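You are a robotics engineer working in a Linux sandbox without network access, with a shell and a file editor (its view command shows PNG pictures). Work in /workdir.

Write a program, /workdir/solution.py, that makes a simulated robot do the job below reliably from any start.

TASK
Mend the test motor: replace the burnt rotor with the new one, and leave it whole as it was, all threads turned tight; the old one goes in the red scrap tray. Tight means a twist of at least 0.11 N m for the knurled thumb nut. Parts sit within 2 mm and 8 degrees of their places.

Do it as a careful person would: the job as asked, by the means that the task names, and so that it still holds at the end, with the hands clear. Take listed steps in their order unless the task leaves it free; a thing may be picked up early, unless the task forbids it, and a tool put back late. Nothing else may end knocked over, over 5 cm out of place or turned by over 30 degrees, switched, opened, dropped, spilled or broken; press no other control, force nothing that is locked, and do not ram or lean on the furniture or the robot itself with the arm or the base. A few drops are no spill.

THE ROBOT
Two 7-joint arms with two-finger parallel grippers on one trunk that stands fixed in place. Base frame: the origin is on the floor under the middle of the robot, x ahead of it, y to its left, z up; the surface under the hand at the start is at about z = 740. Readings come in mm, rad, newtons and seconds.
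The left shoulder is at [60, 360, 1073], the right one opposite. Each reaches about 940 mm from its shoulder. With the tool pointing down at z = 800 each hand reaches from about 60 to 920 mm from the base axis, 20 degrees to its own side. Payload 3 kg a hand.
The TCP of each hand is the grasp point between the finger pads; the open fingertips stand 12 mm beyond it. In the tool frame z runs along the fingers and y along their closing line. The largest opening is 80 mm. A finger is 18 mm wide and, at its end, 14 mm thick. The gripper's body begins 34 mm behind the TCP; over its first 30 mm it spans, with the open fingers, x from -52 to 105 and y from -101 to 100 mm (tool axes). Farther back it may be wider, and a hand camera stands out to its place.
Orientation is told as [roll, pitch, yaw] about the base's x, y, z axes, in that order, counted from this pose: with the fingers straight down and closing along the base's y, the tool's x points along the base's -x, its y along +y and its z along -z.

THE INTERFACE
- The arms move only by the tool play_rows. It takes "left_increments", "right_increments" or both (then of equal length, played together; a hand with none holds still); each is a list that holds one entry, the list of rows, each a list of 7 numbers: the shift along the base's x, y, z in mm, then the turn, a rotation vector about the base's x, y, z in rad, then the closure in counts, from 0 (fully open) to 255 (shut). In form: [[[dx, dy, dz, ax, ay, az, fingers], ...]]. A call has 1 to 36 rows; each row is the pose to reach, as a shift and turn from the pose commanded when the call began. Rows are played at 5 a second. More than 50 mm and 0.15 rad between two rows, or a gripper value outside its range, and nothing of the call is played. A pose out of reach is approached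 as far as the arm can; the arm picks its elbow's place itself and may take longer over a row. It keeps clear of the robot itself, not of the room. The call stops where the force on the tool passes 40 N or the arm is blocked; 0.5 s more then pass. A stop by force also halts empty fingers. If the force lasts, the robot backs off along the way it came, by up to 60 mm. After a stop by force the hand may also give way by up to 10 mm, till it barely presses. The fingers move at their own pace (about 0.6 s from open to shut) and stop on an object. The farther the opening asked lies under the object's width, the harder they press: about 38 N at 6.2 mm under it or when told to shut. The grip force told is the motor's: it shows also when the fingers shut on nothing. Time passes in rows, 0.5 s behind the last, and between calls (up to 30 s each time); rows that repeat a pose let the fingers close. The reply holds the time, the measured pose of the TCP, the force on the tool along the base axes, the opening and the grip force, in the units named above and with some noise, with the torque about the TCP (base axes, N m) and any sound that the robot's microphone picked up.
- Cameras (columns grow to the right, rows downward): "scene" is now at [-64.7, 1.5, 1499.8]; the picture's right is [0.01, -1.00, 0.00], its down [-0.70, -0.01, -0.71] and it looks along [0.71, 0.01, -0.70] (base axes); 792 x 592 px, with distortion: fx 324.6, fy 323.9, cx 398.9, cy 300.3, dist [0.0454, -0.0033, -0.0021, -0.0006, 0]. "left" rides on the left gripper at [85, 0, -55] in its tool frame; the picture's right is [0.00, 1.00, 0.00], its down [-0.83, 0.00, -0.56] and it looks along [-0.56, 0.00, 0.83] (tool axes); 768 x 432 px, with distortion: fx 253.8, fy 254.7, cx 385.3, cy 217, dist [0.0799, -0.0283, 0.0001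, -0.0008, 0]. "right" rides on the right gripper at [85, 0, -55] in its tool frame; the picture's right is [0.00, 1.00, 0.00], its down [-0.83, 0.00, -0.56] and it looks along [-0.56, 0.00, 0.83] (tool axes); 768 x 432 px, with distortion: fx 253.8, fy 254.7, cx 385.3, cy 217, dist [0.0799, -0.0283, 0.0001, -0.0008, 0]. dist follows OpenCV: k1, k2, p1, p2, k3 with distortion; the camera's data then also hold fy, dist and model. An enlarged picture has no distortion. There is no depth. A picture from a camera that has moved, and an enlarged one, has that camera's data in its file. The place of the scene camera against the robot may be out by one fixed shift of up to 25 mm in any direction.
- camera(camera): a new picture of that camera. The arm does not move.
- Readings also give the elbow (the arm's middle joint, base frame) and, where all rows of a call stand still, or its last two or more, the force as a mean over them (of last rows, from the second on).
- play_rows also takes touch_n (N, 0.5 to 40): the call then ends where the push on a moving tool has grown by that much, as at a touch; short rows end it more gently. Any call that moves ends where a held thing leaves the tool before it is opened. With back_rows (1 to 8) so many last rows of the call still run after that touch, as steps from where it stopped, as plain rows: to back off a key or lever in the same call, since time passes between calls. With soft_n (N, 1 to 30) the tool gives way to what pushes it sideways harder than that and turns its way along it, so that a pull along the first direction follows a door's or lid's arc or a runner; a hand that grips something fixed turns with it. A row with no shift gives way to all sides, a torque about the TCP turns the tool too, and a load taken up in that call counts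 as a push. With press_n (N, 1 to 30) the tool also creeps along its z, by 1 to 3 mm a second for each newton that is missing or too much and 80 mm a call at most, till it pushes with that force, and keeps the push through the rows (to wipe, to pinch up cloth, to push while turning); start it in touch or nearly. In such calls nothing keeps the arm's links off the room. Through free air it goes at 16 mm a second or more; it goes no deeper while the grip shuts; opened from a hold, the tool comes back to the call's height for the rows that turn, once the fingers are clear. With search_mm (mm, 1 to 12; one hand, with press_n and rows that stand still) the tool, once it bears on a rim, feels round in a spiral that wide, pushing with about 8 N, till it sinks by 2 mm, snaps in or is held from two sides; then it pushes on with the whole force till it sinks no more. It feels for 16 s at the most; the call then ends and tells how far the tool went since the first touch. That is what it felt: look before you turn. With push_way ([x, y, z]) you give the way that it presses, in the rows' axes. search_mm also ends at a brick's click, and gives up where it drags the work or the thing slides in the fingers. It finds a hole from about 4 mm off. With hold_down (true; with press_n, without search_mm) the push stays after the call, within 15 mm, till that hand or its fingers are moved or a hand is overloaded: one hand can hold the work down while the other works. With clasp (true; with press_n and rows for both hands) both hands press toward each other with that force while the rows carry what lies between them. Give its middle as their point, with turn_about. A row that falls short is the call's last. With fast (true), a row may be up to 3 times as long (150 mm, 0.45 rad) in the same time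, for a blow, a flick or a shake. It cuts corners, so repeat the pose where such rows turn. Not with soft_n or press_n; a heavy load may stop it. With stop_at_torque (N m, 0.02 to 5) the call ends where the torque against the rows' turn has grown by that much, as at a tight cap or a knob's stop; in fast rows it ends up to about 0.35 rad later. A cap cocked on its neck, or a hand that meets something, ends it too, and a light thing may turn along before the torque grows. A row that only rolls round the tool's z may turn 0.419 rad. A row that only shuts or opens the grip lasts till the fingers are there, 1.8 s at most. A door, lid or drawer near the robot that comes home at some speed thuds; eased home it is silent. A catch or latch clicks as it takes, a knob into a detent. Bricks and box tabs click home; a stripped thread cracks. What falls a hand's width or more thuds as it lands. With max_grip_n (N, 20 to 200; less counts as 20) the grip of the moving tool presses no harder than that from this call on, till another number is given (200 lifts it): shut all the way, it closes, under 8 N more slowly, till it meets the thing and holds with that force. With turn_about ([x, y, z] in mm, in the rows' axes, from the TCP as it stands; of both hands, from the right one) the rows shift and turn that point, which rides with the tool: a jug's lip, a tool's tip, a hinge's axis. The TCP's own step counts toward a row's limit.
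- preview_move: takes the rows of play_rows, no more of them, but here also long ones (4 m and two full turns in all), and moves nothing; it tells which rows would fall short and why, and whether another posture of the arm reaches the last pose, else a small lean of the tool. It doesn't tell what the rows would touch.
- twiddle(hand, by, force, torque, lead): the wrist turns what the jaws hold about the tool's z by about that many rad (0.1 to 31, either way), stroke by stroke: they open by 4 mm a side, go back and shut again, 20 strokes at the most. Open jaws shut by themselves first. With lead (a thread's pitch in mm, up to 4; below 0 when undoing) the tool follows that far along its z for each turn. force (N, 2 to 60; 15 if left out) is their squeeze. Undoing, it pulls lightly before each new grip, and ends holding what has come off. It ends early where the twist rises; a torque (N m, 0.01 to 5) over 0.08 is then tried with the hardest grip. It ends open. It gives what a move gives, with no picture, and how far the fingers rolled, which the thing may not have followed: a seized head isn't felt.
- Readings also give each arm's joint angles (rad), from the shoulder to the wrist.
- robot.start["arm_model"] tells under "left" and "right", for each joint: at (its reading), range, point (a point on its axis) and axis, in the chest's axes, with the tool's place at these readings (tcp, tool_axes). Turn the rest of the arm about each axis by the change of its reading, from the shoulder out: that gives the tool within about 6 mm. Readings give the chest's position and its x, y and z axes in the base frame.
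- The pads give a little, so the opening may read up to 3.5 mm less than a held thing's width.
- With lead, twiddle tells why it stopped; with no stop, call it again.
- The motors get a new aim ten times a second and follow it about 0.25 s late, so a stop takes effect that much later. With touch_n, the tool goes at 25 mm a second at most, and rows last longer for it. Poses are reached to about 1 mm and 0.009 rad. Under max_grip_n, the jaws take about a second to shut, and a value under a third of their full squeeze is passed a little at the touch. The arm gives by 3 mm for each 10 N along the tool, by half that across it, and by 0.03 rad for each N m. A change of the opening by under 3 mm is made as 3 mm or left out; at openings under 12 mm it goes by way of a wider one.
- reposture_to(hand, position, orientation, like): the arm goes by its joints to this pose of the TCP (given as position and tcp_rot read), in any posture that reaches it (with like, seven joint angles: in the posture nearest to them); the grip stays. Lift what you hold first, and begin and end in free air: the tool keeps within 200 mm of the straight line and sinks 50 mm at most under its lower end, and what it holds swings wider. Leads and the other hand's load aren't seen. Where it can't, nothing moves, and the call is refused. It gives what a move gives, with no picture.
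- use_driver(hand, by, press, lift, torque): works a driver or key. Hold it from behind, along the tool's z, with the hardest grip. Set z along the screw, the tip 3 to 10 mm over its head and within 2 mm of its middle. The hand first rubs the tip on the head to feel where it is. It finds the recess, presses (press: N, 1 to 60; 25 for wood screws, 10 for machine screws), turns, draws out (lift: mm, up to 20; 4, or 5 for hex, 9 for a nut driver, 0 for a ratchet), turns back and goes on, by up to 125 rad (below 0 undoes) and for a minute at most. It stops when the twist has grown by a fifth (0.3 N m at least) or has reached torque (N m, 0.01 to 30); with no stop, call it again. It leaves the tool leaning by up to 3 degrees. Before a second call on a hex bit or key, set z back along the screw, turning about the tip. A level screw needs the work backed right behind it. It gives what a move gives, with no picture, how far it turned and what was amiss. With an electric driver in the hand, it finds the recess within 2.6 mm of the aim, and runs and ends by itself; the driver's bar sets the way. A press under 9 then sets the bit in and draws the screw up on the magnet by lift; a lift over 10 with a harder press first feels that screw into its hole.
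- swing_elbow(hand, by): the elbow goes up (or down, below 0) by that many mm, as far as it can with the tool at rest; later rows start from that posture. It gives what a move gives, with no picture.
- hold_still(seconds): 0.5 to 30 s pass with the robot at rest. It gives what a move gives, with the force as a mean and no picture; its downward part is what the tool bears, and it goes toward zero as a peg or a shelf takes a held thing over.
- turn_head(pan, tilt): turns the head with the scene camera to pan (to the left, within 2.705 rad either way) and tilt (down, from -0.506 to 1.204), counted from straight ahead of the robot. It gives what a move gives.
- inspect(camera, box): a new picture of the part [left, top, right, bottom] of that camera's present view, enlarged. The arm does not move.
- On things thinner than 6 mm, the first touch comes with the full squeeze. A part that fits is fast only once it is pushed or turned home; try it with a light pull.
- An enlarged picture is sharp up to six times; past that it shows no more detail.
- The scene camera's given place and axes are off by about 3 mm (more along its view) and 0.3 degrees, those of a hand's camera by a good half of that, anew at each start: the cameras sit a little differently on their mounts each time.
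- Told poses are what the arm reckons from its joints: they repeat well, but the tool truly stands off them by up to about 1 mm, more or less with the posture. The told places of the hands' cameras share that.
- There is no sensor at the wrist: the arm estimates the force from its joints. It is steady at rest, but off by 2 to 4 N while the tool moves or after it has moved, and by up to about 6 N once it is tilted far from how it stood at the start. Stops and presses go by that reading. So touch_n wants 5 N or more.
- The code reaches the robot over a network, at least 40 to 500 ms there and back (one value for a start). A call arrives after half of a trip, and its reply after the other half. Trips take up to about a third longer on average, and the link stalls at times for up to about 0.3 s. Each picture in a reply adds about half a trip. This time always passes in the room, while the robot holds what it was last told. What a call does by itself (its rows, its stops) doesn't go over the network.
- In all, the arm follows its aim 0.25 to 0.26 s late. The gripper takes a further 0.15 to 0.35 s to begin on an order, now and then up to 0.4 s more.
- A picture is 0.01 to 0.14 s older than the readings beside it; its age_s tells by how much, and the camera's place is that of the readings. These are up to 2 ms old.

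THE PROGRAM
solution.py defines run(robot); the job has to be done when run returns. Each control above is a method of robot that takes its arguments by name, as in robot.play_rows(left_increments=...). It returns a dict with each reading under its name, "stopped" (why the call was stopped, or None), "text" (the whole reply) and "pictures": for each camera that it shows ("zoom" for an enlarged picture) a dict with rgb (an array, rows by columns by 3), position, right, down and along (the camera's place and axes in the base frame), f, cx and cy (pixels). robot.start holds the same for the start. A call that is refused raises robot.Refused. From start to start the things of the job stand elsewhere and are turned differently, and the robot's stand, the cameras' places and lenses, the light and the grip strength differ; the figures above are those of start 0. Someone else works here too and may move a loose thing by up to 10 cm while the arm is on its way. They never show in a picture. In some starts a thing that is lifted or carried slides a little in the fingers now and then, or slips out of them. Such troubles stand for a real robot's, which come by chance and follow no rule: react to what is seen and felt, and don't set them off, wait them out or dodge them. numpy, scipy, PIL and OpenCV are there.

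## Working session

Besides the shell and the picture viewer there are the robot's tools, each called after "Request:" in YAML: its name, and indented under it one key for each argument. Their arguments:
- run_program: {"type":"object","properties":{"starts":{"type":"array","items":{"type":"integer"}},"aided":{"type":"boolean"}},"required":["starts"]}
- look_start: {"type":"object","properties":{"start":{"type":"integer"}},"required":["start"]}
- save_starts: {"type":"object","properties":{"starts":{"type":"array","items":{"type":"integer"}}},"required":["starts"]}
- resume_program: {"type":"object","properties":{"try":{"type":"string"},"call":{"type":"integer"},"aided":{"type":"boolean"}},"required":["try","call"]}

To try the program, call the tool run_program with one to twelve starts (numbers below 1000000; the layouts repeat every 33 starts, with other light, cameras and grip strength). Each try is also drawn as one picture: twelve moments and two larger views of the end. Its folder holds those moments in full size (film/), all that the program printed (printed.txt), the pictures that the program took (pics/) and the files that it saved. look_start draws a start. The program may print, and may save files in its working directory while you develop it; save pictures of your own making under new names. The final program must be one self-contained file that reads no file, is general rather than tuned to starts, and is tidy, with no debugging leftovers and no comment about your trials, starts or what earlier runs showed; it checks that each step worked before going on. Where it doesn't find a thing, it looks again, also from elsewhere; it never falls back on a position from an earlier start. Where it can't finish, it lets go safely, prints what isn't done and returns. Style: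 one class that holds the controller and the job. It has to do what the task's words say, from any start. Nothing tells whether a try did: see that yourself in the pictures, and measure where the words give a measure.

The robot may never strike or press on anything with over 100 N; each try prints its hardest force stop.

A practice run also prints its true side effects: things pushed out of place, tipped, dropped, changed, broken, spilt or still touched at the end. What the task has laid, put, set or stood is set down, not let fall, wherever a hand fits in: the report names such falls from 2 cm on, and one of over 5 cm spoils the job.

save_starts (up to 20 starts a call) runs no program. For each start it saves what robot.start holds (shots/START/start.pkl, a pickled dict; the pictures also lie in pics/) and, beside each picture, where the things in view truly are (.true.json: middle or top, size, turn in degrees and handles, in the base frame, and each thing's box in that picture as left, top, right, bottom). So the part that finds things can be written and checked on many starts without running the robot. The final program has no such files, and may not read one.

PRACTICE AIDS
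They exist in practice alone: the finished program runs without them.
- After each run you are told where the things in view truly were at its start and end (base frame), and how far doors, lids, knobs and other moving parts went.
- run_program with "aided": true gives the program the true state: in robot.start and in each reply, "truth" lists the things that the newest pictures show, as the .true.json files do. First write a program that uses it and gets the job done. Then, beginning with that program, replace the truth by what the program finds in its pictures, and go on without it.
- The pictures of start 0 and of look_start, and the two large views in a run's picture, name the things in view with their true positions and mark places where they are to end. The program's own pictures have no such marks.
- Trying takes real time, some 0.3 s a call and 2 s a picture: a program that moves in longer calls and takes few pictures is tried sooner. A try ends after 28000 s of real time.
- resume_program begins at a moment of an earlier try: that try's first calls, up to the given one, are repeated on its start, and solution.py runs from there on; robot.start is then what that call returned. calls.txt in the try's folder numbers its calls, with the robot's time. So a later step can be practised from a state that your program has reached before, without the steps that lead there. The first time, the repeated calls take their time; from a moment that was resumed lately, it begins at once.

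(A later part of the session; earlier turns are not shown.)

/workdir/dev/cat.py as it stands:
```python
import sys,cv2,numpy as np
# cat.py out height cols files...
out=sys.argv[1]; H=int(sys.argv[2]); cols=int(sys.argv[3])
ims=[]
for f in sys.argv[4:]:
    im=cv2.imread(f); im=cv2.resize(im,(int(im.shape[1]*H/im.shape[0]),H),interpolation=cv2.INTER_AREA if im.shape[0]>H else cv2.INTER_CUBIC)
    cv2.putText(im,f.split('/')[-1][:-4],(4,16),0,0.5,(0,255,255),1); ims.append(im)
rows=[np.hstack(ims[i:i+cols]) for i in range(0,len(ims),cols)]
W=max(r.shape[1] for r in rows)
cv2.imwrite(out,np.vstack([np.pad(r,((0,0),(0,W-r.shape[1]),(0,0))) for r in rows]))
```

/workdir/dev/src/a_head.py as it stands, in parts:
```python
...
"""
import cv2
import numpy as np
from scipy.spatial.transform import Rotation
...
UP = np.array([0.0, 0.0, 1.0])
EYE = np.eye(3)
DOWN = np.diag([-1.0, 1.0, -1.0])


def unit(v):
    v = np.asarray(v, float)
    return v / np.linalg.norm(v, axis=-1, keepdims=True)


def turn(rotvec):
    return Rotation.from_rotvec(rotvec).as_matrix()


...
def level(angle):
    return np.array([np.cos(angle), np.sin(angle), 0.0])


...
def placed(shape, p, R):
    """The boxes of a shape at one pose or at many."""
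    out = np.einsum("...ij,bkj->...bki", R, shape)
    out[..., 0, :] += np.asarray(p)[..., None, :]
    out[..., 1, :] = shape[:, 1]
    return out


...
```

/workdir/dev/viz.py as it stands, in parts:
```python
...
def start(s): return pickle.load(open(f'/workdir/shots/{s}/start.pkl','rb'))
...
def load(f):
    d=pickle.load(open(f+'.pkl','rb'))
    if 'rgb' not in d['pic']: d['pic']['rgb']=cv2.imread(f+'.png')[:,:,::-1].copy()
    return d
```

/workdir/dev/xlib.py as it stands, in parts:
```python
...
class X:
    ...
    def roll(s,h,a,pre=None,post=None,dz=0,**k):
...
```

```bash
cd /workdir/dev; cat fake.py e5.py e6.py e7.py e8.py e9.py; ls /workdir/runs /workdir/runs/014_start0; cat /workdir/tab.py | head -30
```

```text
"""kinematic stand-in for the robot, to catch coding errors before a run"""
import sys,runpy,pickle,numpy as np,os
from scipy.spatial.transform import Rotation
class Fake:
    class Refused(Exception): pass
    def __init__(s,g,start):
        s.g=g; s.start=pickle.load(open(f'/workdir/shots/{start}/start.pkl','rb')); s.st={k:v for k,v in s.start.items() if k not in('pictures','arm_model')}; s.st['text']=''
        s.m=g['MotorRepair'](s); s.m.state=s.st
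    def out(s): return dict(s.st)
    def setp(s,h,p,R,q):
        s.st[h+'_position']=list(map(float,np.round(p,1))); s.st[h+'_tcp_rot']=list(map(float,np.round(Rotation.from_matrix(R@s.g['DOWN']).as_euler('xyz'),3))); s.st[h+'_joint angles']=list(map(float,np.round(q,3)))
    def play_rows(s,left_increments=None,right_increments=None,**k):
        for h,rows in(('left',left_increments),('right',right_increments)):
            if not rows: continue
            rows=np.array(rows[0]); assert len(rows)<=36
            p,R=s.m.pose(h); poses=[(p+r[:3],s.g['turn'](r[3:6])@R) for r in rows]
            for a,b in zip([(p,R)]+poses,poses):
                v=s.g['rotvec'](b[1]@a[1].T); roll=np.linalg.norm(np.cross(v,a[1][:,2]))<1e-3
                assert np.linalg.norm(a[0]-b[0])<=50 and np.linalg.norm(v)<=(0.419 if roll else 0.15),(a,b)
            fine=[x for a,b in zip([(p,R)]+poses,poses) for x in s.g['line'](a,b)]
            q=s.m.trace(h,s.m.joints(h),fine); assert q is not None,'cannot follow'
            s.setp(h,*poses[-1],q[-1]); s.st[h+'_gripper_width']=round(80-rows[-1,6]*80/255,1); s.st['t']=round(s.st['t']+.2*len(rows)+.7,1)
        return s.out()
    def swing_elbow(s,hand,by):
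        p,R=s.m.pose(hand); q,room=s.m.postures(hand,p[None],R[None])
        if room[0]>0: s.setp(hand,p,R,q[0])
        return s.out()
    def twiddle(s,**k): return s.out()
    def hold_still(s,**k): return s.out()
    def camera(s,camera): return dict(pictures=s.start['pictures'],text='')
    def inspect(s,camera,box): return dict(pictures={'zoom':s.start['pictures'][camera]},text='')
if __name__=='__main__':
    os.makedirs('/tmp/fk',exist_ok=True); os.chdir('/tmp/fk')
    g=runpy.run_path('/workdir/solution.py'); f=Fake(g,int(sys.argv[1]))
    if len(sys.argv)>2:
        fh=open('/workdir/runs/'+sys.argv[2]+'/log.pkl','rb')
        while 1:
            try: l=pickle.load(fh)[2]
            except EOFError: break
        l={k:v for k,v in l.items() if k.startswith(('left_','right_'))}; f.st.update(l); f.start.update(l)
    g['run'](f)
def strokes(j,h,n,sg):
    for i in range(n):
        p,R=j.pose(h); ax=R[:,2]
        j.opening[h]=10; rows=[j.row(h)]+[j.row(h,-sg*UP*0.66*k/13,ax*sg*0.4*k) for k in (*range(1,14),13)]
        j.opening[h]=26; rows+=[j.row(h,-sg*UP*0.66,ax*sg*0.4*k) for k in range(13,-1,-1)]
        j.rows(h,rows)
def ready(j,h,p,sg):
    j.opening[h]=27
    q,_=j.postures(h,np.array([p]),np.array([DOWN]))
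    mid=(q[0,6]+0.785)*-SIDE[h]
    j.travel(h,(p+UP*25,upright(mid)))
    j.rows(h,[j.row(h,spin=UP*sg*2.6*k/7) for k in range(1,8)])
    j.settle(h,(p+UP*12,upright(mid+sg*2.6)))
    j.move(h,(p,upright(mid+sg*2.6)),step=6)
def run(robot):
    j=Dbg(robot); j.start0(); h='right'
    j.travel('left',(np.array([600,430,1080.]),DOWN))
    for k,y in enumerate((-153,-87)):
        ready(j,h,np.array([720,y,859.]),-1)
        strokes(j,h,7,-1)
        j.call('twiddle',hand=h,by=-15,lead=-0.8,force=30); j.opening[h]=10
        j.tell('nut','frame')
        j.shift(h,UP*20)
        j.snap(h,'n%d'%k,j.pose(h)[0],50)
        j.travel(h,(np.array([800,-230-60*k,775.]),DOWN))
        j.shift(h,-UP*22,step=3,touch_n=5)
        j.jaws(h,30)
        j.shift(h,UP*40)
        j.snap(h,'m%d'%k,[800,-230-60*k,750],50)
    j.opening[h]=40
    j.travel(h,(np.array([720,-120,880.]),upright(np.pi/2)))
    j.snap(h,'e0',[720,-120,840],80)
    j.move(h,(np.array([720,-120,842.]),upright(np.pi/2)),step=10)
    j.jaws(h,0)
    j.shift(h,UP*50,step=5)
    j.snap(h,'e2',[720,-120,880],80)
    j.tell('bridge','frame','stator','burnt')
    j.travel(h,(np.array([790,-400,890.]),upright(np.pi/2)))
    j.shift(h,-UP*108)
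    j.shift(h,-UP*15,step=3,touch_n=5)
    j.jaws(h,40)
    j.shift(h,UP*50)
    j.snap(h,'e3',[790,-400,760],80)
    j.travel(h,(np.array([720,-120,880.]),upright(np.pi/2)))
    j.snap(h,'e4',[720,-120,820],80)
    j.travel(h,(np.array([720,-120,880.]),upright(0)))
    j.snap(h,'e5',[720,-120,820],80)
    j.travel(h,(np.array([600,-450,1080.]),DOWN))
def tilted(az,al):
    w=level(az); z=-w*np.sin(al)-UP*np.cos(al); x=w*np.cos(al)-UP*np.sin(al); return np.column_stack([x,np.cross(z,x),z])
def run(robot):
    j=Dbg(robot); j.start0(); h='left'
    j.opening[h]=26
    R=tilted(np.pi/2,np.pi/4); C=np.array([720,-118,836.5])
    j.travel(h,(C+UP*45,R))
    j.snap(h,'a0',[720,-120,830],100)
    j.travel('right',(np.array([730,-260,900.]),tilted(np.pi*1.5,0.3)))
    j.tell('burnt','stator','frame',cam=h)
    for k,(up,d) in enumerate([(16,(0,0)),(16,(1.3,0)),(16,(0,-1.3)),(8,(-1.2,1.2))]):
        j.move(h,(C+UP*5,R),step=10)
        j.move(h,(C,R),step=3,touch_n=5)
        j.jaws(h,0)
        if k==0: j.snap(h,'a1',[720,-120,830],100)
        j.shift(h,UP*22,step=5)
        if k==0: j.snap(h,'a2',[720,-120,830],100); j.snap('right','a3',[720,-120,830],100)
        j.tell('burnt','stator','frame',cam=h)
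        j.move(h,(C+[*d,22],R))
        j.move(h,(C+[*d,up],R),step=3,touch_n=5)
        j.jaws(h,26)
        j.move(h,(C+UP*40,R),step=10)
        j.tell('burnt','stator','frame',cam=h)
        j.snap('right','b%d'%k,[720,-120,830],80)
    j.move(h,(C+UP*5,R),step=10)
    j.move(h,(C,R),step=3,touch_n=5)
    j.jaws(h,0)
    j.shift(h,UP*115,step=8)
    j.tell('burnt','stator','frame',cam=h)
    j.snap(h,'c0',j.pose(h)[0]-UP*35,130)
    j.snap('right','c1',[720,-120,810],80)
    T=tilted(np.pi/2,np.pi/4)@np.diag([-1,-1,1])
    p=np.array([720,105+40,743+14.5+2])
    j.travel(h,(p+UP*70,T))
    j.snap(h,'c2',j.pose(h)[0]-[0,35,0],130)
    j.move(h,(p+UP*8,T),step=10)
    j.move(h,(p-UP*5,T),step=2,touch_n=5)
    j.tell('burnt','tray',cam=h)
    j.jaws(h,30)
    j.shift(h,UP*70)
    j.tell('burnt','tray',cam=h)
    j.snap(h,'c3',[720,105,750],150)
    j.travel(h,(np.array([600,430,1080.]),DOWN))
    h='right'
    for k,(dp,yaw) in enumerate([((0,0,45),np.pi/2),((0,-60,80),np.pi/2),((-50,0,120),0)]):
        j.travel(h,(C+dp,upright(yaw)))
        j.snap(h,'d%d'%k,[720,-120,810],80)
def tilted(az,al):
    w=level(az); z=-w*np.sin(al)-UP*np.cos(al); x=w*np.cos(al)-UP*np.sin(al); return np.column_stack([x,np.cross(z,x),z])
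FLIP=np.diag([-1.,-1,1])
def lying(d): d=unit(d); return np.column_stack([UP,np.cross(d,UP),d])
def run(robot):
    j=Dbg(robot); j.start0(); h='right'
    j.things.update({'bridge':(np.array([790,-400,772.]),EYE),'a nut':(np.array([801,-229,753.]),EYE),'b nut':(np.array([767,-210,753.]),EYE)})
    c=np.array([623,-66.5,754.5]); A=lying([-.466,.885,0])
    opts=[]
    for sk in (0,15,-15,30,-30,45,-45):
      for al in (90,70,110):
        for az in (0,15,-15):
          for F in (EYE,FLIP):
            R=turn(UP*np.radians(sk))@A@tilted(np.radians(az),np.radians(al))@F
            w=28/np.cos(np.radians(sk))+18*abs(np.tan(np.radians(sk)))+12
            b=placed(finger_boxes(w),c,R); low=(b[:,0,2]-(np.abs(b[:,2:,2])*b[:,1]).sum(1)).min()
            p=c+R[:,2]/R[2,2]*max(741.5-low,0)
            m=j.rate(h,[(p,R),(p-R[:,2]*50,R)],w).min()
            opts.append((min(m,12)-abs(sk)/10-abs(al-90)/10-abs(az)/5,m,sk,al,az,w,p,R))
    opts.sort(key=lambda o:-o[0])
    for o in opts[:4]: print(o[:7])
    _,m,sk,al,az,w,p,R=opts[0]
    j.opening[h]=w
    j.travel(h,(p-R[:,2]*50,R)); j.snap(h,'a0',c,130)
    j.move(h,(p,R),step=10); j.jaws(h,0); j.shift(h,-R[:,2]*50,step=10); j.snap(h,'a1',j.pose(h)[0],130); j.tell('new')
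    A=turn(UP*np.radians(sk))@A
    j.held[h]=('rotor',R.T@(c-p),R.T@A)
    best=[]
    for x,y in ((680,-470),(700,-500),(640,-440),(880,-300),(850,-130)):
      for a in range(0,360,30):
        c2=np.array([x,y,754.5]); A2=lying(level(np.radians(a))); R2=A2@A.T@R; p2=c2+A2@A.T@(p-c)
        best.append((j.rate(h,[(p2,R2),(c2+A2@[2,0,44],A2@tilted(0,np.pi/4))],40).min(),x,y,a))
    best.sort(reverse=True); print(np.array(best[:8])); _,x,y,a=best[0]; print(_,a)
    c2=np.array([x,y,754.5]); A2=lying(level(np.radians(a))); R2=A2@A.T@R; p2=c2+A2@A.T@(p-c)
    j.travel(h,(p2+UP*30,R2)); j.move(h,(p2+UP*6,R2),step=10); j.move(h,(p2-UP*3,R2),step=3,touch_n=5); j.jaws(h,40); j.held[h]=None; j.shift(h,UP*40); j.tell('new'); j.snap(h,'a2',c2,130)
    R=A2@tilted(0,np.pi/4); p=c2+A2@[2,0,44]; j.opening[h]=30
    j.travel(h,(p+UP*40,R)); j.snap(h,'a3',c2,130)
    j.move(h,(p,R),step=8); j.jaws(h,0); j.shift(h,UP*40,step=10); j.snap(h,'a4',c2+UP*40,130); j.tell('new')
    j.held[h]=('rotor',R.T@(c2-p),R.T@A2)
    R=tilted(-np.pi/2,np.pi/4); C=np.array([720,-122,836.3])
    j.travel(h,(C+UP*115,R)); j.snap(h,'a5',C+UP*75,130); j.tell('new')
    j.move(h,(C+UP*60,R),step=10); j.snap(h,'a6',C+UP*5,130)
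    j.move(h,(C+UP*4,R),step=5,touch_n=6); j.tell('new','stator'); j.jaws(h,26); j.held[h]=None; j.shift(h,UP*45,step=10); j.tell('new','stator'); j.snap(h,'a7',C,100)
    del j.things['bridge']
    j.opening[h]=40; R=upright(np.pi/2); B=np.array([790.2,-400.4,772.])
    j.travel(h,(B+UP*40,R)); j.move(h,(B,R),step=8); j.jaws(h,0); j.shift(h,UP*30)
    j.held[h]=('bridge',np.zeros(3),R.T)
    C=np.array([720,-120.3,842.])
    j.travel(h,(C+UP*50,R)); j.snap(h,'b0',C+UP*30,110)
    j.move(h,(C+UP*17,R),step=8); j.snap(h,'b1',C+UP*10,100)
    j.rows(h,[j.row(h)]*3,press_n=8,search_mm=3); print(j.state['text']); j.tell('bridge','new','frame'); j.snap(h,'b2',C,100)
def tilted(az,al):
    w=level(az); z=-w*np.sin(al)-UP*np.cos(al); x=w*np.cos(al)-UP*np.sin(al); return np.column_stack([x,np.cross(z,x),z])
def brief(j): print([x for x in j.state['text'].split('\n') if 'mean force' in x and 'right' in x or 'right_wrist_t' in x])
def run(robot):
    j=Dbg(robot); j.start0(); h='right'
    j.opening[h]=40
    R=upright(np.pi/2); B=np.array([790.2,-400.4,772.])
    j.travel(h,(B+UP*40,R)); j.move(h,(B,R),step=8); j.jaws(h,0); j.shift(h,UP*30,step=10)
    j.held[h]=('bridge',np.zeros(3),R.T)
    C=np.array([719.8,-120.5,842.])
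    j.travel(h,(C+UP*50,R)); j.snap(h,'b0',C+UP*30,110)
    if j.width(h)<20: return
    j.opening['left']=80
    j.travel('left',(np.array([720,-20,885.]),tilted(np.pi/2,np.radians(66))));  j.snap('left','b3',C+UP*35,80)
    for k,d in enumerate([(1.5,-1),(-1,2),(0,0)]):
        j.move(h,(C+[*d,17],R),step=8)
        if k==0: j.snap(h,'b1',C+UP*10,100); j.snap('left','b4',C+UP*8,60)
        j.rows(h,[j.row(h)]*3,press_n=8,search_mm=3); j.aim[h]=j.pose(h); brief(j); j.tell('bridge','rotor','frame')
        if k<2: j.shift(h,UP*18,step=5)
    j.jaws(h,40); j.held[h]=None; j.shift(h,UP*40); j.snap(h,'b2',C,100); j.snap('left','b5',C+UP*0,60)
    j.travel('left',(np.array([600,430,1080.]),DOWN))
    for k,(N,y) in enumerate((([801.2,-229.5,757.5],-153.4),([767.4,-210.1,757.5],-87.5))):
        N=np.array(N); j.opening[h]=30; R=upright(0)
        j.travel(h,(N+UP*30,R)); j.move(h,(N,R),step=8); j.jaws(h,0); j.shift(h,UP*20,step=10)
        j.held[h]=('nut',np.array([0,0,4.]),R.T)
        C=np.array([719.8+1.2*k,y-1.2*k,859.])
        j.travel(h,(C+UP*25,R)); j.snap(h,'n%d'%k,C+UP*10,70)
        if j.width(h)<15: return
        j.move(h,(C+UP*8,R),step=8)
        j.rows(h,[j.row(h)]*3,press_n=5,search_mm=3); j.aim[h]=j.pose(h); brief(j); j.tell('nut','frame')
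        j.held[h]=None
        for i in range(3):
            j.call('twiddle',hand=h,by=8 if i==0 else 31,lead=0.8,force=30,torque=0.2); j.aim[h]=j.pose(h); brief(j); j.tell('nut','frame','bridge')
            if j.state['stopped']: break
        j.opening[h]=30; j.shift(h,UP*30); j.snap(h,'m%d'%k,C,70)
def tilted(az,al):
    w=level(az); z=-w*np.sin(al)-UP*np.cos(al); x=w*np.cos(al)-UP*np.sin(al); return np.column_stack([x,np.cross(z,x),z])
def run(robot):
    j=Dbg(robot); j.verbose=False; T={}
    def keep(name,h,r):
        p=r['pictures'].get(h) or r['pictures']['zoom']; p=dict(p); cv2.imwrite(name+'.png',p.pop('rgb')[:,:,::-1])
        pickle.dump(dict(pic=p,hand=h,last={k:v for k,v in j.state.items() if k!='pictures'},truth=r.get('truth')),open(name+'.pkl','wb'))
        for t in r.get('truth') or []:
            if 'centre' in t: T[t['name']]=t
    for t in robot.start.get('truth') or []:
        if 'centre' in t: T[t['name']]=t
    for h in HANDS: j.opening[h]=60; j.move(h,(np.append(j.aim[h][0][:2],1080),DOWN))
    for h in sorted(HANDS,key=lambda h:SIDE[h]*j.aim[h][0][1]): j.move(h,(np.array([650,SIDE[h]*170,1080.]),DOWN))
    for h in HANDS:
        keep('s'+h[0],h,robot.camera(camera=h))
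        keep('f'+h[0],h,robot.inspect(camera=h,box=[257,240,513,384]))
    if 'leaflet' not in T: return
    def pr(n): t=T[n]; return np.array([*t['centre'][:2],740.]),turn(UP*np.radians(t['yaw']-90))
    p,R=pr('leaflet'); j.things['leaflet']=(p+R@[96,0,0],R)
    j.things['tray']=pr('red scrap tray'); j.things['motor']=pr('motor frame'); m=j.things['motor'][0]
    j.things['bridge']=(m+UP*102,EYE); j.things['a nut']=(m+[0,33,115],EYE); j.things['b nut']=(m+[0,-33,115],EYE)
    h='right' if m[1]<0 else 'left'; o=HANDS[h=='left']
    j.move(o,(np.array([600,SIDE[o]*440,1080.]),DOWN))
    def zoom(name,P,size):
        t,R=j.pose(h); c=t+R@[85,0,-55.]; A=R@np.array([[0,1,0],[-.8266,0,-.5627],[-.5627,0,.8266]]).T
        q=A.T@(P-c); x=q[:2]/q[2]; x=x*(1+.08*(x@x)-.028*(x@x)**2); u,v=254*x+[385,217]; r=254*size/2/q[2]
        keep(name,h,robot.inspect(camera=h,box=[float(b) for b in (max(0,u-r),max(0,v-r),min(768,u+r),min(432,v+r))]))
    for k,yaw in enumerate((0.5*SIDE[h],-1.4*SIDE[h])):
        j.travel(h,(m+UP*160,upright(yaw))); zoom('m%d'%k,m+UP*95,110)
    n=np.array(T['new rotor']['centre'])
    P=[(n+UP*z+level(a)*d,tilted(a,al)) for z in (70,120,170) for a in np.arange(0,6.28,.52) for al,d in ((0,0),(.3,20),(-.3,-20))]
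    r=j.rate(h,P,60); r=np.minimum(r,15)-np.array([p[2] for p,_ in P])/20
    j.travel(h,P[r.argmax()]); zoom('r',n,130); keep('w',h,robot.camera(camera=h))
/workdir/runs:
002_start1
004_start0
005_start0
006_start0
007_start0
008_start0
009_start0
010_start0
011_start0
012_start0
013_start0
014_start0
014_start10
014_start13
014_start14
014_start2
014_start20
014_start21
014_start25
014_start29
014_start31
014_start5
014_start9

/workdir/runs/014_start0:
calls.txt
film
film.png
fl.pkl
fl.png
fr.pkl
fr.png
log.pkl
m0.pkl
m0.png
m1.pkl
m1.png
pics
printed.txt
r.pkl
r.png
sl.pkl
sl.png
solution.py
sr.pkl
sr.png
w.pkl
w.png
import json,pickle,glob,sys
for s in range(35):
    T={}
    for c in ('scene','left','right'):
        for t in json.load(open(f'shots/{s}/pics/000_{c}.true.json'))['things']:
            if 'top' in t: continue
            T[t['name']]=t
    def f(n):
        t=T.get(n)
        if not t: return '-'
        return '(%d,%d,%d y%d t%d)'%(*t['centre'],t['yaw'],t['tilt'])
    print(s,'M',f('motor frame'),'N',f('new rotor'),'H',f('rotor holder'),'T',f('red scrap tray'),'L',f('leaflet'), set(T)-{'motor frame','new rotor','rotor holder','red scrap tray','leaflet','bearing bridge','burnt rotor','field stator','knurled thumb nut'} or '')
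```

```bash
cd /workdir/dev; python -c "
import viz
d=viz.load('/workdir/runs/014_start0/sl')
print({k:v for k,v in d['pic'].items() if k!='rgb'})
for t in d['truth']: print(t)
d=viz.load('/workdir/runs/014_start0/m0')
print({k:v for k,v in d['pic'].items() if k!='rgb'})
s=viz.start(0); print(s.keys()); print({k:v for k,v in s['pictures']['scene'].items() if k!='rgb'})
"; python cat.py /tmp/a.png 432 2 /workdir/runs/014_start0/{sl,sr,m0,m1,r,w,fl,fr}.png
```

```text
{'position': array([ 565.2,  171.4, 1135.4]), 'right': array([7.e-04, 1.e+00, 4.e-04]), 'down': array([ 8.266e-01, -8.000e-04,  5.629e-01]), 'along': array([ 0.5629,  0.    , -0.8266]), 'f': 253.8, 'cx': 385.3, 'cy': 217.0, 'fy': 254.7, 'dist': array([ 0.0799, -0.0283,  0.0001, -0.0008,  0.    ]), 'model': 'radial', 'age_s': 0.026}
{'name': 'motor frame', 'centre': [720.0, -120.0, 798.0], 'size': [82.0, 28.0, 99.0], 'yaw': 90.0, 'tilt': 0, 'foot_top_z': [748.0, 847.0]}
{'name': 'field stator', 'centre': [720.0, -120.0, 793.0], 'size': [50.0, 50.0, 52.0], 'yaw': 90.0, 'tilt': 0, 'foot_top_z': [767.0, 819.0]}
{'name': 'new rotor', 'centre': [621.0, -62.0, 754.0], 'size': [29.0, 29.0, 96.0], 'yaw': 28.0, 'tilt': 90, 'foot_top_z': [734.0, 774.0]}
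{'name': 'bearing bridge', 'centre': [720.0, -120.0, 827.0], 'size': [82.0, 24.0, 35.0], 'yaw': 90.0, 'tilt': 0, 'foot_top_z': [810.0, 845.0]}
{'name': 'knurled thumb nut', 'centre': [720.0, -153.0, 848.0], 'size': [18.0, 18.0, 13.0], 'yaw': 90.0, 'tilt': 0, 'foot_top_z': [842.0, 855.0]}
{'name': 'knurled thumb nut', 'centre': [720.0, -87.0, 848.0], 'size': [18.0, 18.0, 13.0], 'yaw': 90.0, 'tilt': 0, 'foot_top_z': [842.0, 855.0]}
{'name': 'burnt rotor', 'centre': [720.0, -120.0, 798.0], 'size': [29.0, 29.0, 96.0], 'yaw': 90.0, 'tilt': 0, 'foot_top_z': [750.0, 847.0]}
{'name': 'red scrap tray', 'top': [720.0, 105.0, 743.0], 'size': [150.0, 120.0], 'yaw': 90.0}
{'name': 'leaflet', 'centre': [474.0, -123.0, 873.0], 'size': [420.0, 193.0, 265.0], 'yaw': 91.0, 'tilt': 0, 'foot_top_z': [740.0, 1005.0]}
{'name': 'red scrap tray', 'centre': [720.0, 105.0, 760.0], 'size': [160.0, 130.0, 40.0], 'yaw': 90.0, 'tilt': 0, 'foot_top_z': [740.0, 780.0]}
{'name': 'rotor holder', 'centre': [720.0, -300.0, 748.0], 'size': [70.0, 60.0, 16.0], 'yaw': 90.0, 'tilt': 0, 'foot_top_z': [740.0, 756.0]}
{'position': array([645.3, -80.2, 955.1]), 'right': array([0.4773, 0.8787, 0.0024]), 'down': array([ 0.7272, -0.3966,  0.5603]), 'along': array([ 0.4933, -0.2657, -0.8283]), 'f': 588.8, 'cx': 386.0, 'cy': 206.3, 'age_s': 0.023}
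dict_keys(['stopped', 'text', 't', 'left_position', 'left_tcp_rot', 'left_wrist_force', 'left_wrist_torque', 'left_gripper_width', 'left_gripper_force', 'left_joint angles', 'left_elbow', 'right_position', 'right_tcp_rot', 'right_wrist_force', 'right_wrist_torque', 'right_gripper_width', 'right_gripper_force', 'right_joint angles', 'right_elbow', 'chest position', 'chest axes', 'head pan, tilt', 'pictures', 'arm_model'])
{'position': array([ -64.7,    1.5, 1499.8]), 'right': array([ 0.0149, -0.9999,  0.    ]), 'down': array([-0.7042, -0.0105, -0.71  ]), 'along': array([ 0.7099,  0.0105, -0.7042]), 'f': 324.6, 'cx': 398.9, 'cy': 300.3, 'fy': 323.9, 'dist': array([ 0.0454, -0.0033, -0.0021, -0.0006,  0.    ]), 'model': 'radial', 'age_s': 0.052}
```

View /tmp/a.png

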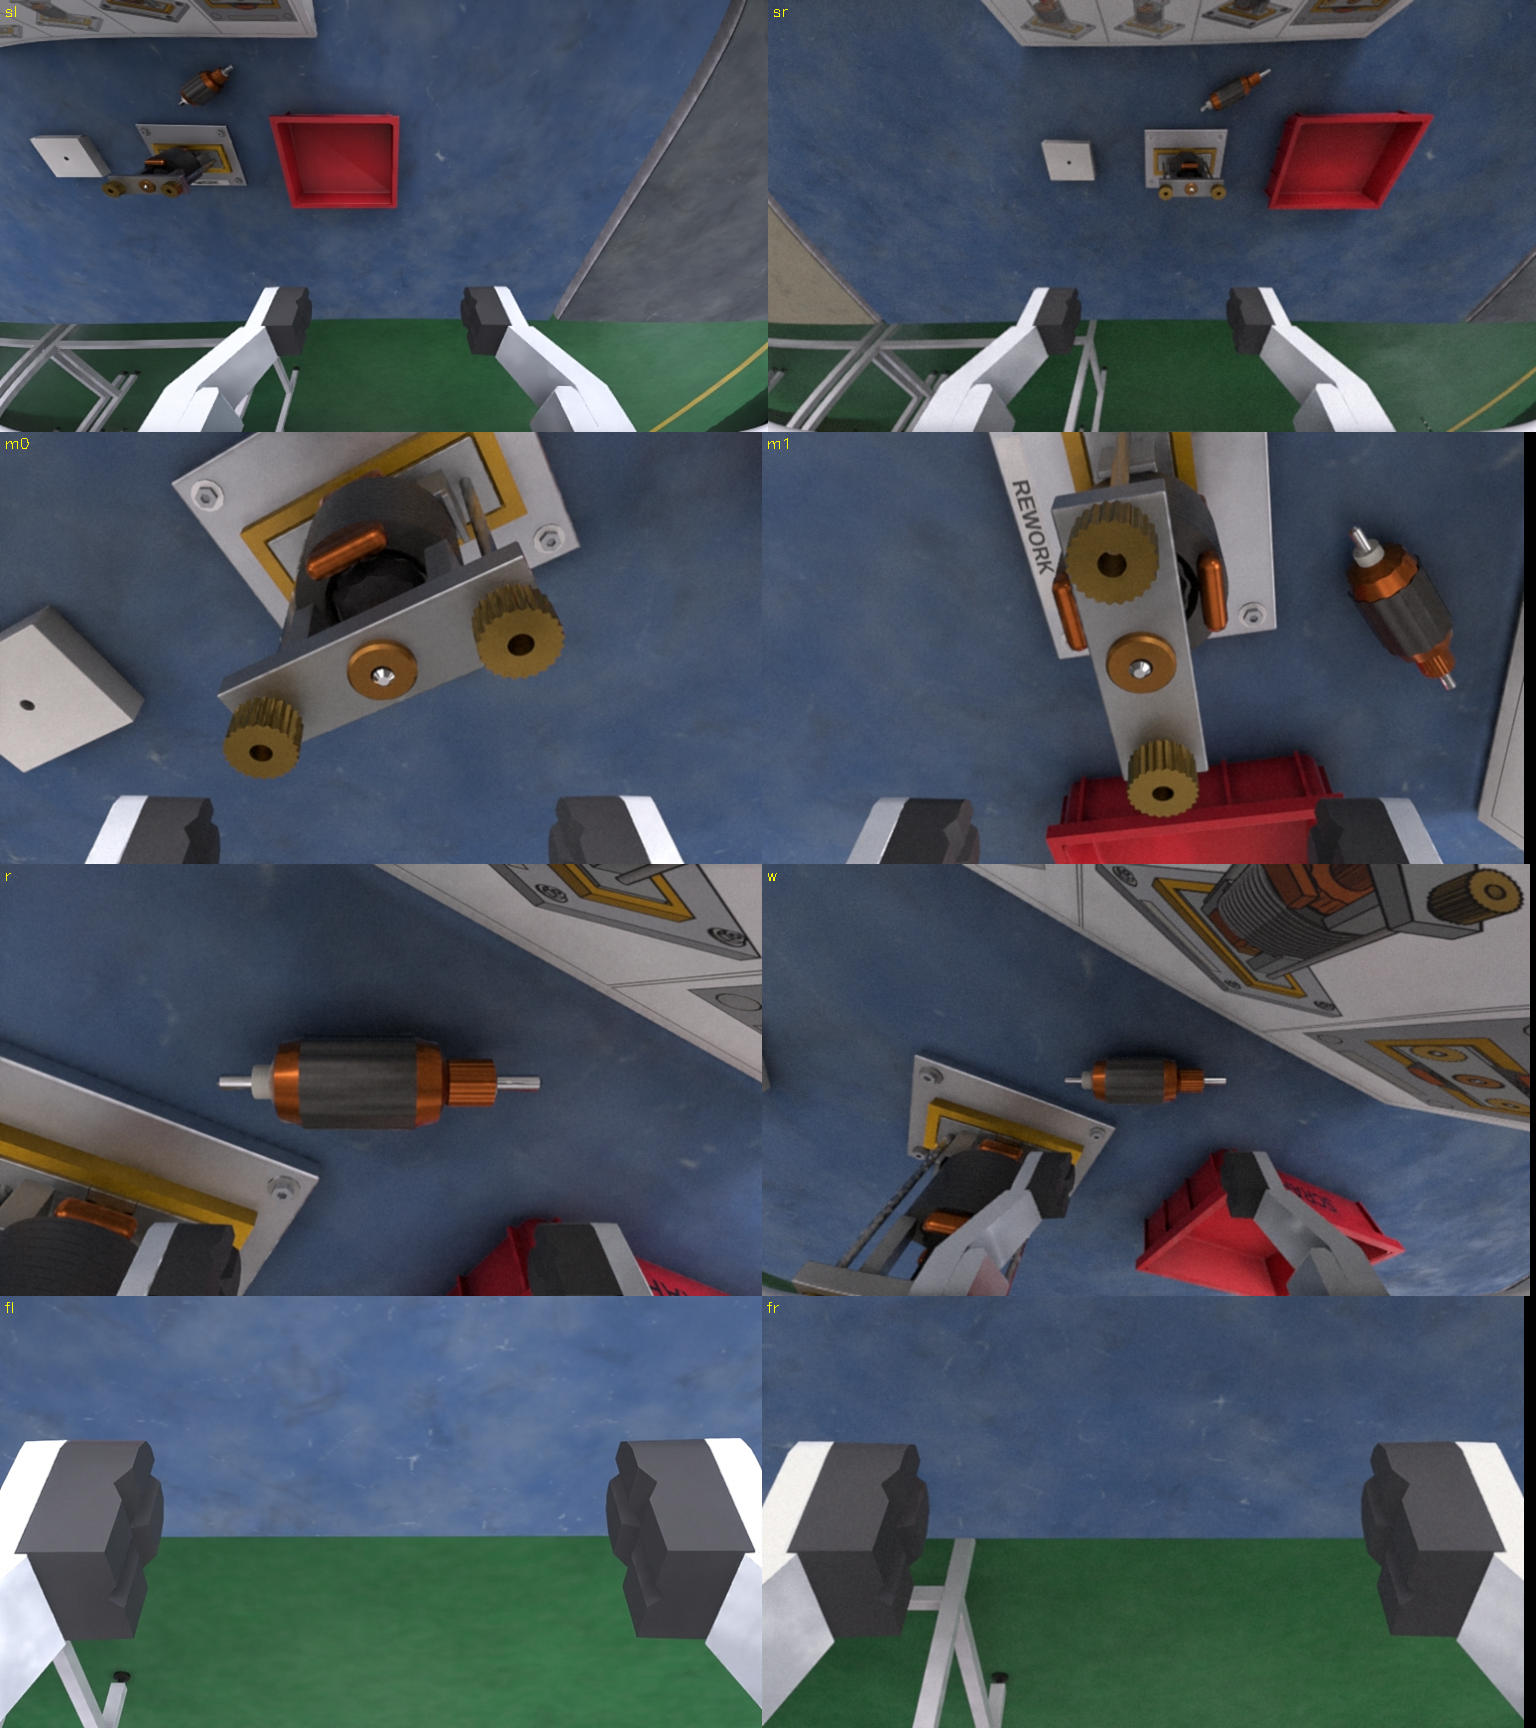

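```bash
cd /workdir/dev; python cat.py /tmp/a.png 432 2 /workdir/runs/010_start0/{d0,d1,d2,c3}.png /workdir/runs/011_start0/{a5,a7}.png /workdir/runs/013_start0/{b2,n0}.png; ls /workdir/runs/013_start0 /workdir/runs/009_start0
```

```text
/workdir/runs/009_start0:
calls.txt
e0.pkl
e0.png
e2.pkl
e2.png
e3.pkl
e3.png
e4.pkl
e4.png
e5.pkl
e5.png
film
film.png
log.pkl
m0.pkl
m0.png
m1.pkl
m1.png
n0.pkl
n0.png
n1.pkl
n1.png
pics
printed.txt
solution.py

/workdir/runs/013_start0:
b0.pkl
b0.png
b1.pkl
b1.png
b2.pkl
b2.png
b3.pkl
b3.png
b4.pkl
b4.png
b5.pkl
b5.png
calls.txt
film
film.png
log.pkl
m0.pkl
m0.png
n0.pkl
n0.png
n1.pkl
n1.png
pics
printed.txt
solution.py
```

View /tmp/a.png

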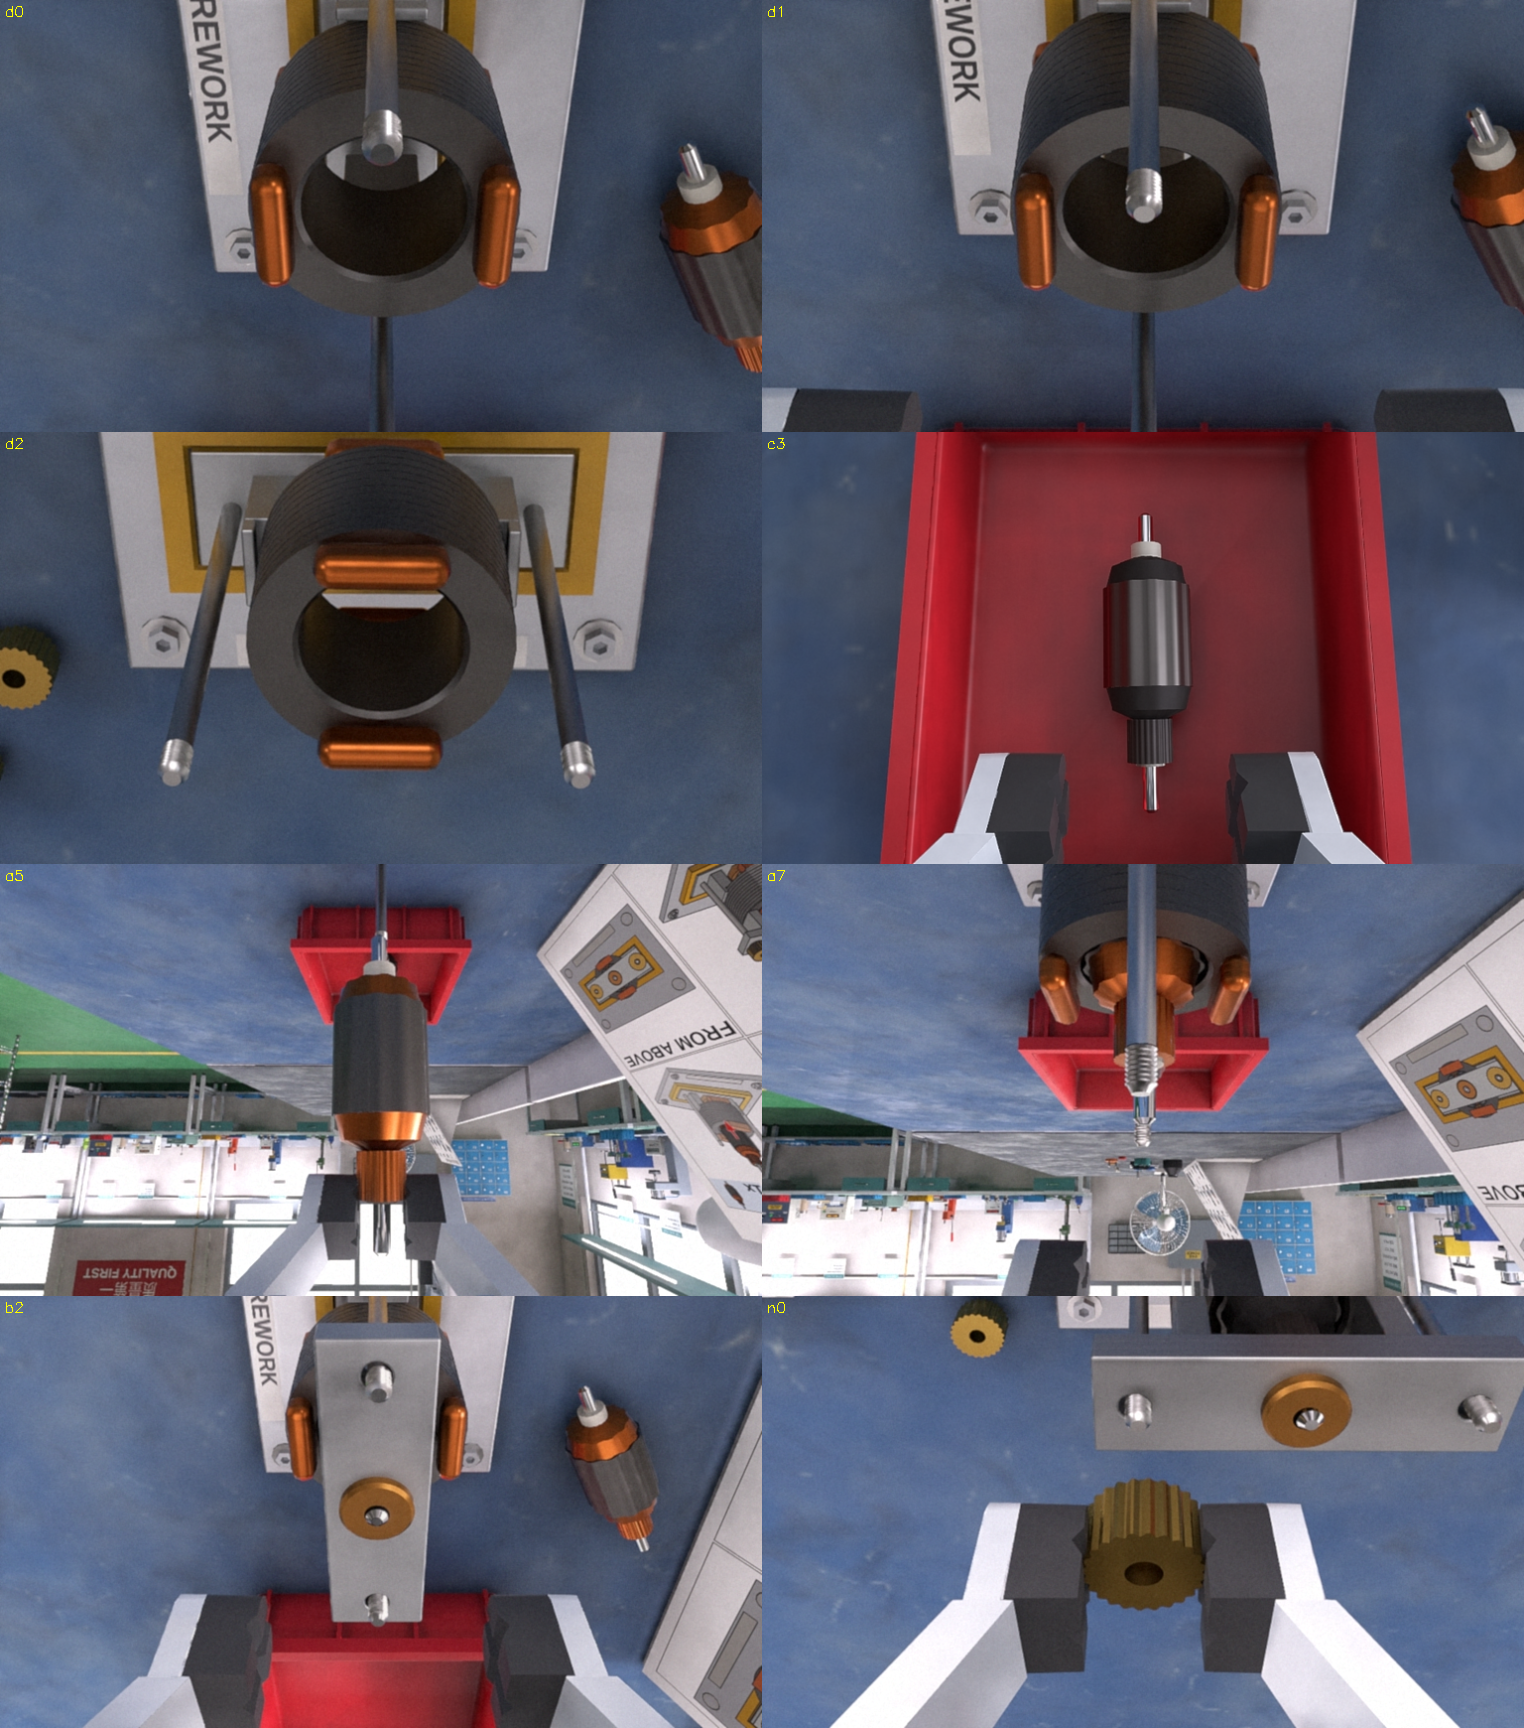

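```bash
cd /workdir/dev; mkdir -p old; cp -r src old/src1; cat > src/b_parts.py <<'EOF'


# ---- What the things look like

MAT, RED, COPPER, BRASS, PALE, DARK, STEEL, PRINT = range(8)


def block(colour, low, high, R=EYE):
    """A convex piece is a colour, a lower and an upper ring of corners, and the box round them."""
    ring = [(low[0], low[1]), (high[0], low[1]), (high[0], high[1]), (low[0], high[1])]
    rings = np.array([[(*corner, z) for corner in ring] for z in (low[2], high[2])], float)
    return [(colour, rings @ R.T, placed(boxes((low, high)), np.zeros(3), R)[0])]


def disc(colour, low, high, radius, upper_radius=None, at=(0, 0)):
    ring = level(np.arange(20) * np.pi / 10)
    rings = np.array([ring * r * 1.008 + (*at, z) for z, r in ((low, radius), (high, upper_radius or radius))])
    return [(colour, rings, boxes((rings.min((0, 1)), rings.max((0, 1))))[0])]


def moved(pieces, p, R=EYE):
    return [(colour, rings @ R.T + p, placed(box[None], p, R)[0]) for colour, rings, box in pieces]


def paired(pieces):
    return pieces + moved(pieces, np.zeros(3), FLIP)


def solid(pieces):
    """Faces, edges and boxes of a thing that is made of convex pieces."""
    normals, corners, ends, sides, sharp, first = [], [], [], [], [], []
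    for _, (low, high), _ in pieces:
        n, start = len(low), len(normals)
        first.append(start)
        floor = unit(np.cross(low[2] - low[0], low[1] - low[0]))
        normals += [*unit(np.cross(np.roll(low, -1, 0) - low, high - low)), floor, -floor]
        corners += [*low, low[0], high[0]]
        for i in range(n):
            ends += [(low[i - 1], low[i]), (high[i - 1], high[i]), (low[i], high[i])]
            sides += [(start + (i - 1) % n, start + other) for other in (n, n + 1, i)]
            sharp += [True, True, n == 4]
    normals = np.array(normals)
    return SimpleNamespace(normals=normals, offsets=(normals * corners).sum(1), first=np.array(first),
                           ends=np.array(ends), sides=np.array(sides), sharp=np.array(sharp), pieces=pieces,
                           colours=np.array([piece[0] for piece in pieces]),
                           boxes=np.array([piece[2] for piece in pieces]),
                           radius=np.linalg.norm(corners, axis=1).max())


def rotor_pieces(winding):
    return (disc(STEEL, -42, 54.3, 2.3) + disc(PALE, -31.2, -25, 5) + disc(winding, -25, -22.5, 5, 11)
            + disc(winding, -22.5, -16.3, 11, 13.3) + disc(DARK, -16.3, 16.3, 14) + disc(winding, 16.3, 23.3, 13.3, 11.2)
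            + disc(winding, 23.3, 26.2, 11.2, 5) + disc(winding, 26.2, 39.5, 7))


# Each thing's frame has z up as it stands in use. The studs lie along the motor's y.
STUD = 33.0
SEAT = {"rotor": 52.3, "bridge": 102.0, "nut": 108.5}
PIECES = {
    "table": block(MAT, (0, -900, -40), (1200, 900, 0)),
    "leaflet": (block(PRINT, (-3, -210, 0), (0, 210, 306), turn([0, -0.518, 0]))
                + block(PRINT, (-193, -210, 0), (-151, 210, 255))),
    "tray": (block(RED, (-61, -76, 0), (61, 76, 3))
             + paired(block(RED, (58, -76, 0), (61, 76, 40)) + block(RED, (-61, 73, 0), (61, 76, 40))
                      + block(RED, (58, -80, 36), (65, 80, 40)) + block(RED, (-65, 73, 36), (65, 80, 40)))),
    "holder": block(PALE, (-30, -35, 0), (30, 35, 16)) + disc(DARK, 15, 16.1, 3),
    "base": (block(PALE, (-47.5, -61, 0), (47.5, 61, 8))
             + paired(block(BRASS, (16, -48, 8), (22, 48, 16)) + block(BRASS, (-22, 42, 8), (22, 48, 16)))),
    "motor": (block(PALE, (-14, -41, 8), (14, 41, 16)) + block(STEEL, (-10, -28, 16), (10, 28, 32))
              + disc(DARK, 32, 70, 25) + disc(DARK, 69, 70.1, 16)
              + paired(block(COPPER, (16.5, -12, 70), (23.5, 12, 78)) + disc(STEEL, 16, 99, 2.4, at=(0, STUD))
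                       + disc(PALE, 99, 105.8, 2.5, at=(0, STUD)) + disc(PALE, 105.8, 107, 2.5, 1.4, (0, STUD)))),
    "bridge": (block(PALE, (-12, -41, -8), (12, 41, 0)) + disc(COPPER, 0, 3, 8) + disc(STEEL, 2, 3.1, 2.7)
               + paired(block(STEEL, (-8, 17, -32), (8, 25, -8)) + disc(STEEL, -8.1, 0.1, 3.1, at=(0, STUD)))),
    "nut": disc(BRASS, -6.5, 6.5, 8.8) + disc(DARK, -6.6, 6.6, 2.5),
    "rotor": rotor_pieces(COPPER),
    "scrap": rotor_pieces(DARK),
}
PIECES["whole"] = (PIECES["base"] + PIECES["motor"] + moved(PIECES["bridge"], UP * SEAT["bridge"])
                   + paired(moved(PIECES["nut"], np.array([0, STUD, SEAT["nut"]]))))
SHAPES = {name: solid(pieces) for name, pieces in PIECES.items()}
EOF
python - <<'EOF'
import re
s=open('/workdir/dev/src/a_head.py').read()
s=s.replace('import cv2\n','from types import SimpleNamespace\n\nimport cv2\n')
s=s.replace('DOWN = np.diag([-1.0, 1.0, -1.0])\n','DOWN = np.diag([-1.0, 1.0, -1.0])\nFLIP = np.diag([-1.0, -1.0, 1.0])\n')
s=s.replace('return np.array([np.cos(angle), np.sin(angle), 0.0])','return np.stack([np.cos(angle), np.sin(angle), np.zeros_like(angle)], -1)')
open('/workdir/dev/src/a_head.py','w').write(s)
EOF
cat > src/b_sight.py <<'EOF'


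# ---- Pictures

def project(view, points):
    """The pixels of points, and their depths."""
    seen = (points - view.place) @ view.axes.T
    depth = seen[..., 2]
    flat = seen[..., :2] / np.maximum(depth, 1.0)[..., None]
    square = np.minimum((flat ** 2).sum(-1, keepdims=True), 2.5)
    return flat * (1 + view.dist[0] * square + view.dist[1] * square ** 2) * view.focal + view.middle, depth


def rays(view, pixels):
    """The ways from the camera through pixels, per unit of depth."""
    bent = (pixels - view.middle) / view.focal
    flat = bent
    for _ in range(4):
        square = np.minimum((flat ** 2).sum(-1, keepdims=True), 2.5)
        flat = bent / (1 + view.dist[0] * square + view.dist[1] * square ** 2)
    return flat @ view.axes[:2] + view.axes[2]


def cast(origin, ways, scene):
    """For each ray the depth, the colour and the number of the first (shape, p, R) of the scene that it meets."""
    depth, colour, which = np.full(len(ways), np.inf), np.full(len(ways), MAT), np.full(len(ways), -1)
    for number, (shape, p, R) in enumerate(scene):
        near = np.flatnonzero(np.linalg.norm(np.cross(unit(ways), p - origin), axis=1) < shape.radius)
        normals = shape.normals @ R.T
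        slope = ways[near] @ normals.T + 1e-12
        reach = (shape.offsets - normals @ (origin - p)) / slope
        enter = np.maximum.reduceat(np.where(slope < 0, reach, -np.inf), shape.first, 1)
        leave = np.minimum.reduceat(np.where(slope > 0, reach, np.inf), shape.first, 1)
        enter[(enter > leave) | (enter < 0)] = np.inf
        nearer = enter.min(1) < depth[near]
        near, enter = near[nearer], enter[nearer]
        depth[near], colour[near], which[near] = enter.min(1), shape.colours[enter.argmin(1)], number
    return depth, colour, which


def outline(view, shape, p, R, spacing):
    """Points about so far apart on the shape's edges that face the camera, and the edges' ways."""
    facing = (shape.normals @ (R.T @ (view.place - p)) > shape.offsets)[shape.sides]
    a, b = (shape.ends[(facing[:, 0] != facing[:, 1]) | facing[:, 0] & shape.sharp] @ R.T + p).swapaxes(0, 1)
    ends = np.cumsum(np.linalg.norm(b - a, axis=1))
    along = np.arange(spacing / 2, ends[-1], spacing)
    edge = np.searchsorted(ends, along)
    way = unit(b - a)[edge]
    return b[edge] - way * (ends[edge] - along)[:, None], way
EOF
cat > off.py <<'EOF'
"""offline helpers"""
import sys,glob,numpy as np,cv2,pickle,time
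sys.path.insert(0,'/workdir/dev'); import viz
src=''.join(open(f).read() for f in sorted(glob.glob('/workdir/dev/src/*.py')))
g={}; exec(src,g); globals().update({k:v for k,v in g.items() if not k.startswith('__')})
np.set_printoptions(precision=2,suppress=True,linewidth=200)
STARTS=[0,2,5,9,10,13,14,20,21,25,29,31]
def rawview(pic):
    return SimpleNamespace(place=np.array(pic['position']),axes=np.array([pic['right'],pic['down'],pic['along']]),focal=np.array([pic['f'],pic.get('fy',pic['f'])]),middle=np.array([pic['cx'],pic['cy']]),dist=pic.get('dist',np.zeros(5)),rgb=pic['rgb'])
def true_things(truth):
    T={t['name']:t for t in truth if 'centre' in t}; W={'table':(UP*740,EYE)}
    def pr(n): t=T[n]; return np.array([*t['centre'][:2],740.]),turn(UP*np.radians(t['yaw']-90))
    if 'leaflet' in T: p,R=pr('leaflet'); W['leaflet']=(p+R@[96,0,0],R)
    for a,b in (('tray','red scrap tray'),('whole','motor frame'),('holder','rotor holder')):
        if b in T: W[a]=pr(b)
    return W,T
def scene_of(W): return [(SHAPES[n.split()[-1]],*W[n]) for n in W]
def draw(view,scene,up=1,col=(0,255,0),im=None):
    if im is None: im=cv2.resize(view.rgb[:,:,::-1],None,fx=up,fy=up,interpolation=cv2.INTER_CUBIC)
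    for sh,p,R in scene:
        if sh is SHAPES['table']: continue
        P,_=outline(view,sh,p,R,np.linalg.norm(p-view.place)/view.focal[0]*3/up)
        px,d=project(view,P); ok=(d>5)&(px>0).all(1)&(px<view.rgb.shape[1::-1]).all(1); P,px,d=P[ok],px[ok],d[ok]
        if not len(P): continue
        dd,_,_=cast(view.place,(P-view.place)/d[:,None],scene)
        for u,v in ((px[dd>d-.3]+.5)*up-.5).round().astype(int):
            if v<im.shape[0] and u<im.shape[1]: im[v,u]=col
    return im
def sheet(ims,cols,out='/tmp/a.png'):
    h=max(i.shape[0] for i in ims); w=max(i.shape[1] for i in ims); S=np.zeros((h*-(-len(ims)//cols),w*cols,3),np.uint8)
    for k,i in enumerate(ims): S[k//cols*h:k//cols*h+i.shape[0],k%cols*w:k%cols*w+i.shape[1]]=i
    cv2.imwrite(out,S)
EOF
cat > t1.py <<'EOF'
from off import *
ims=[]
for f in ['014_start0/sl','014_start0/sr']:
    d=viz.load('/workdir/runs/'+f); W,T=true_things(d['truth']); v=rawview(d['pic']); ims.append(draw(v,scene_of(W),3)[:700,:1500] if f[-1]=='l' else draw(v,scene_of(W),3)[:700,600:2100])
sheet(ims,1)
ims=[]
for f in ['014_start0/m0','014_start0/m1','014_start0/w','010_start0/d0','010_start0/d2','010_start0/c3']:
    d=viz.load('/workdir/runs/'+f); W,T=true_things(viz.load('/workdir/runs/014_start0/sl')['truth']); v=rawview(d['pic'])
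    if f.startswith('010'): W['base']=W['motor']=W.pop('whole')
    ims.append(draw(v,scene_of(W)))
sheet(ims,2,'/tmp/b.png')
EOF
python t1.py
```

```text
(no output)
```

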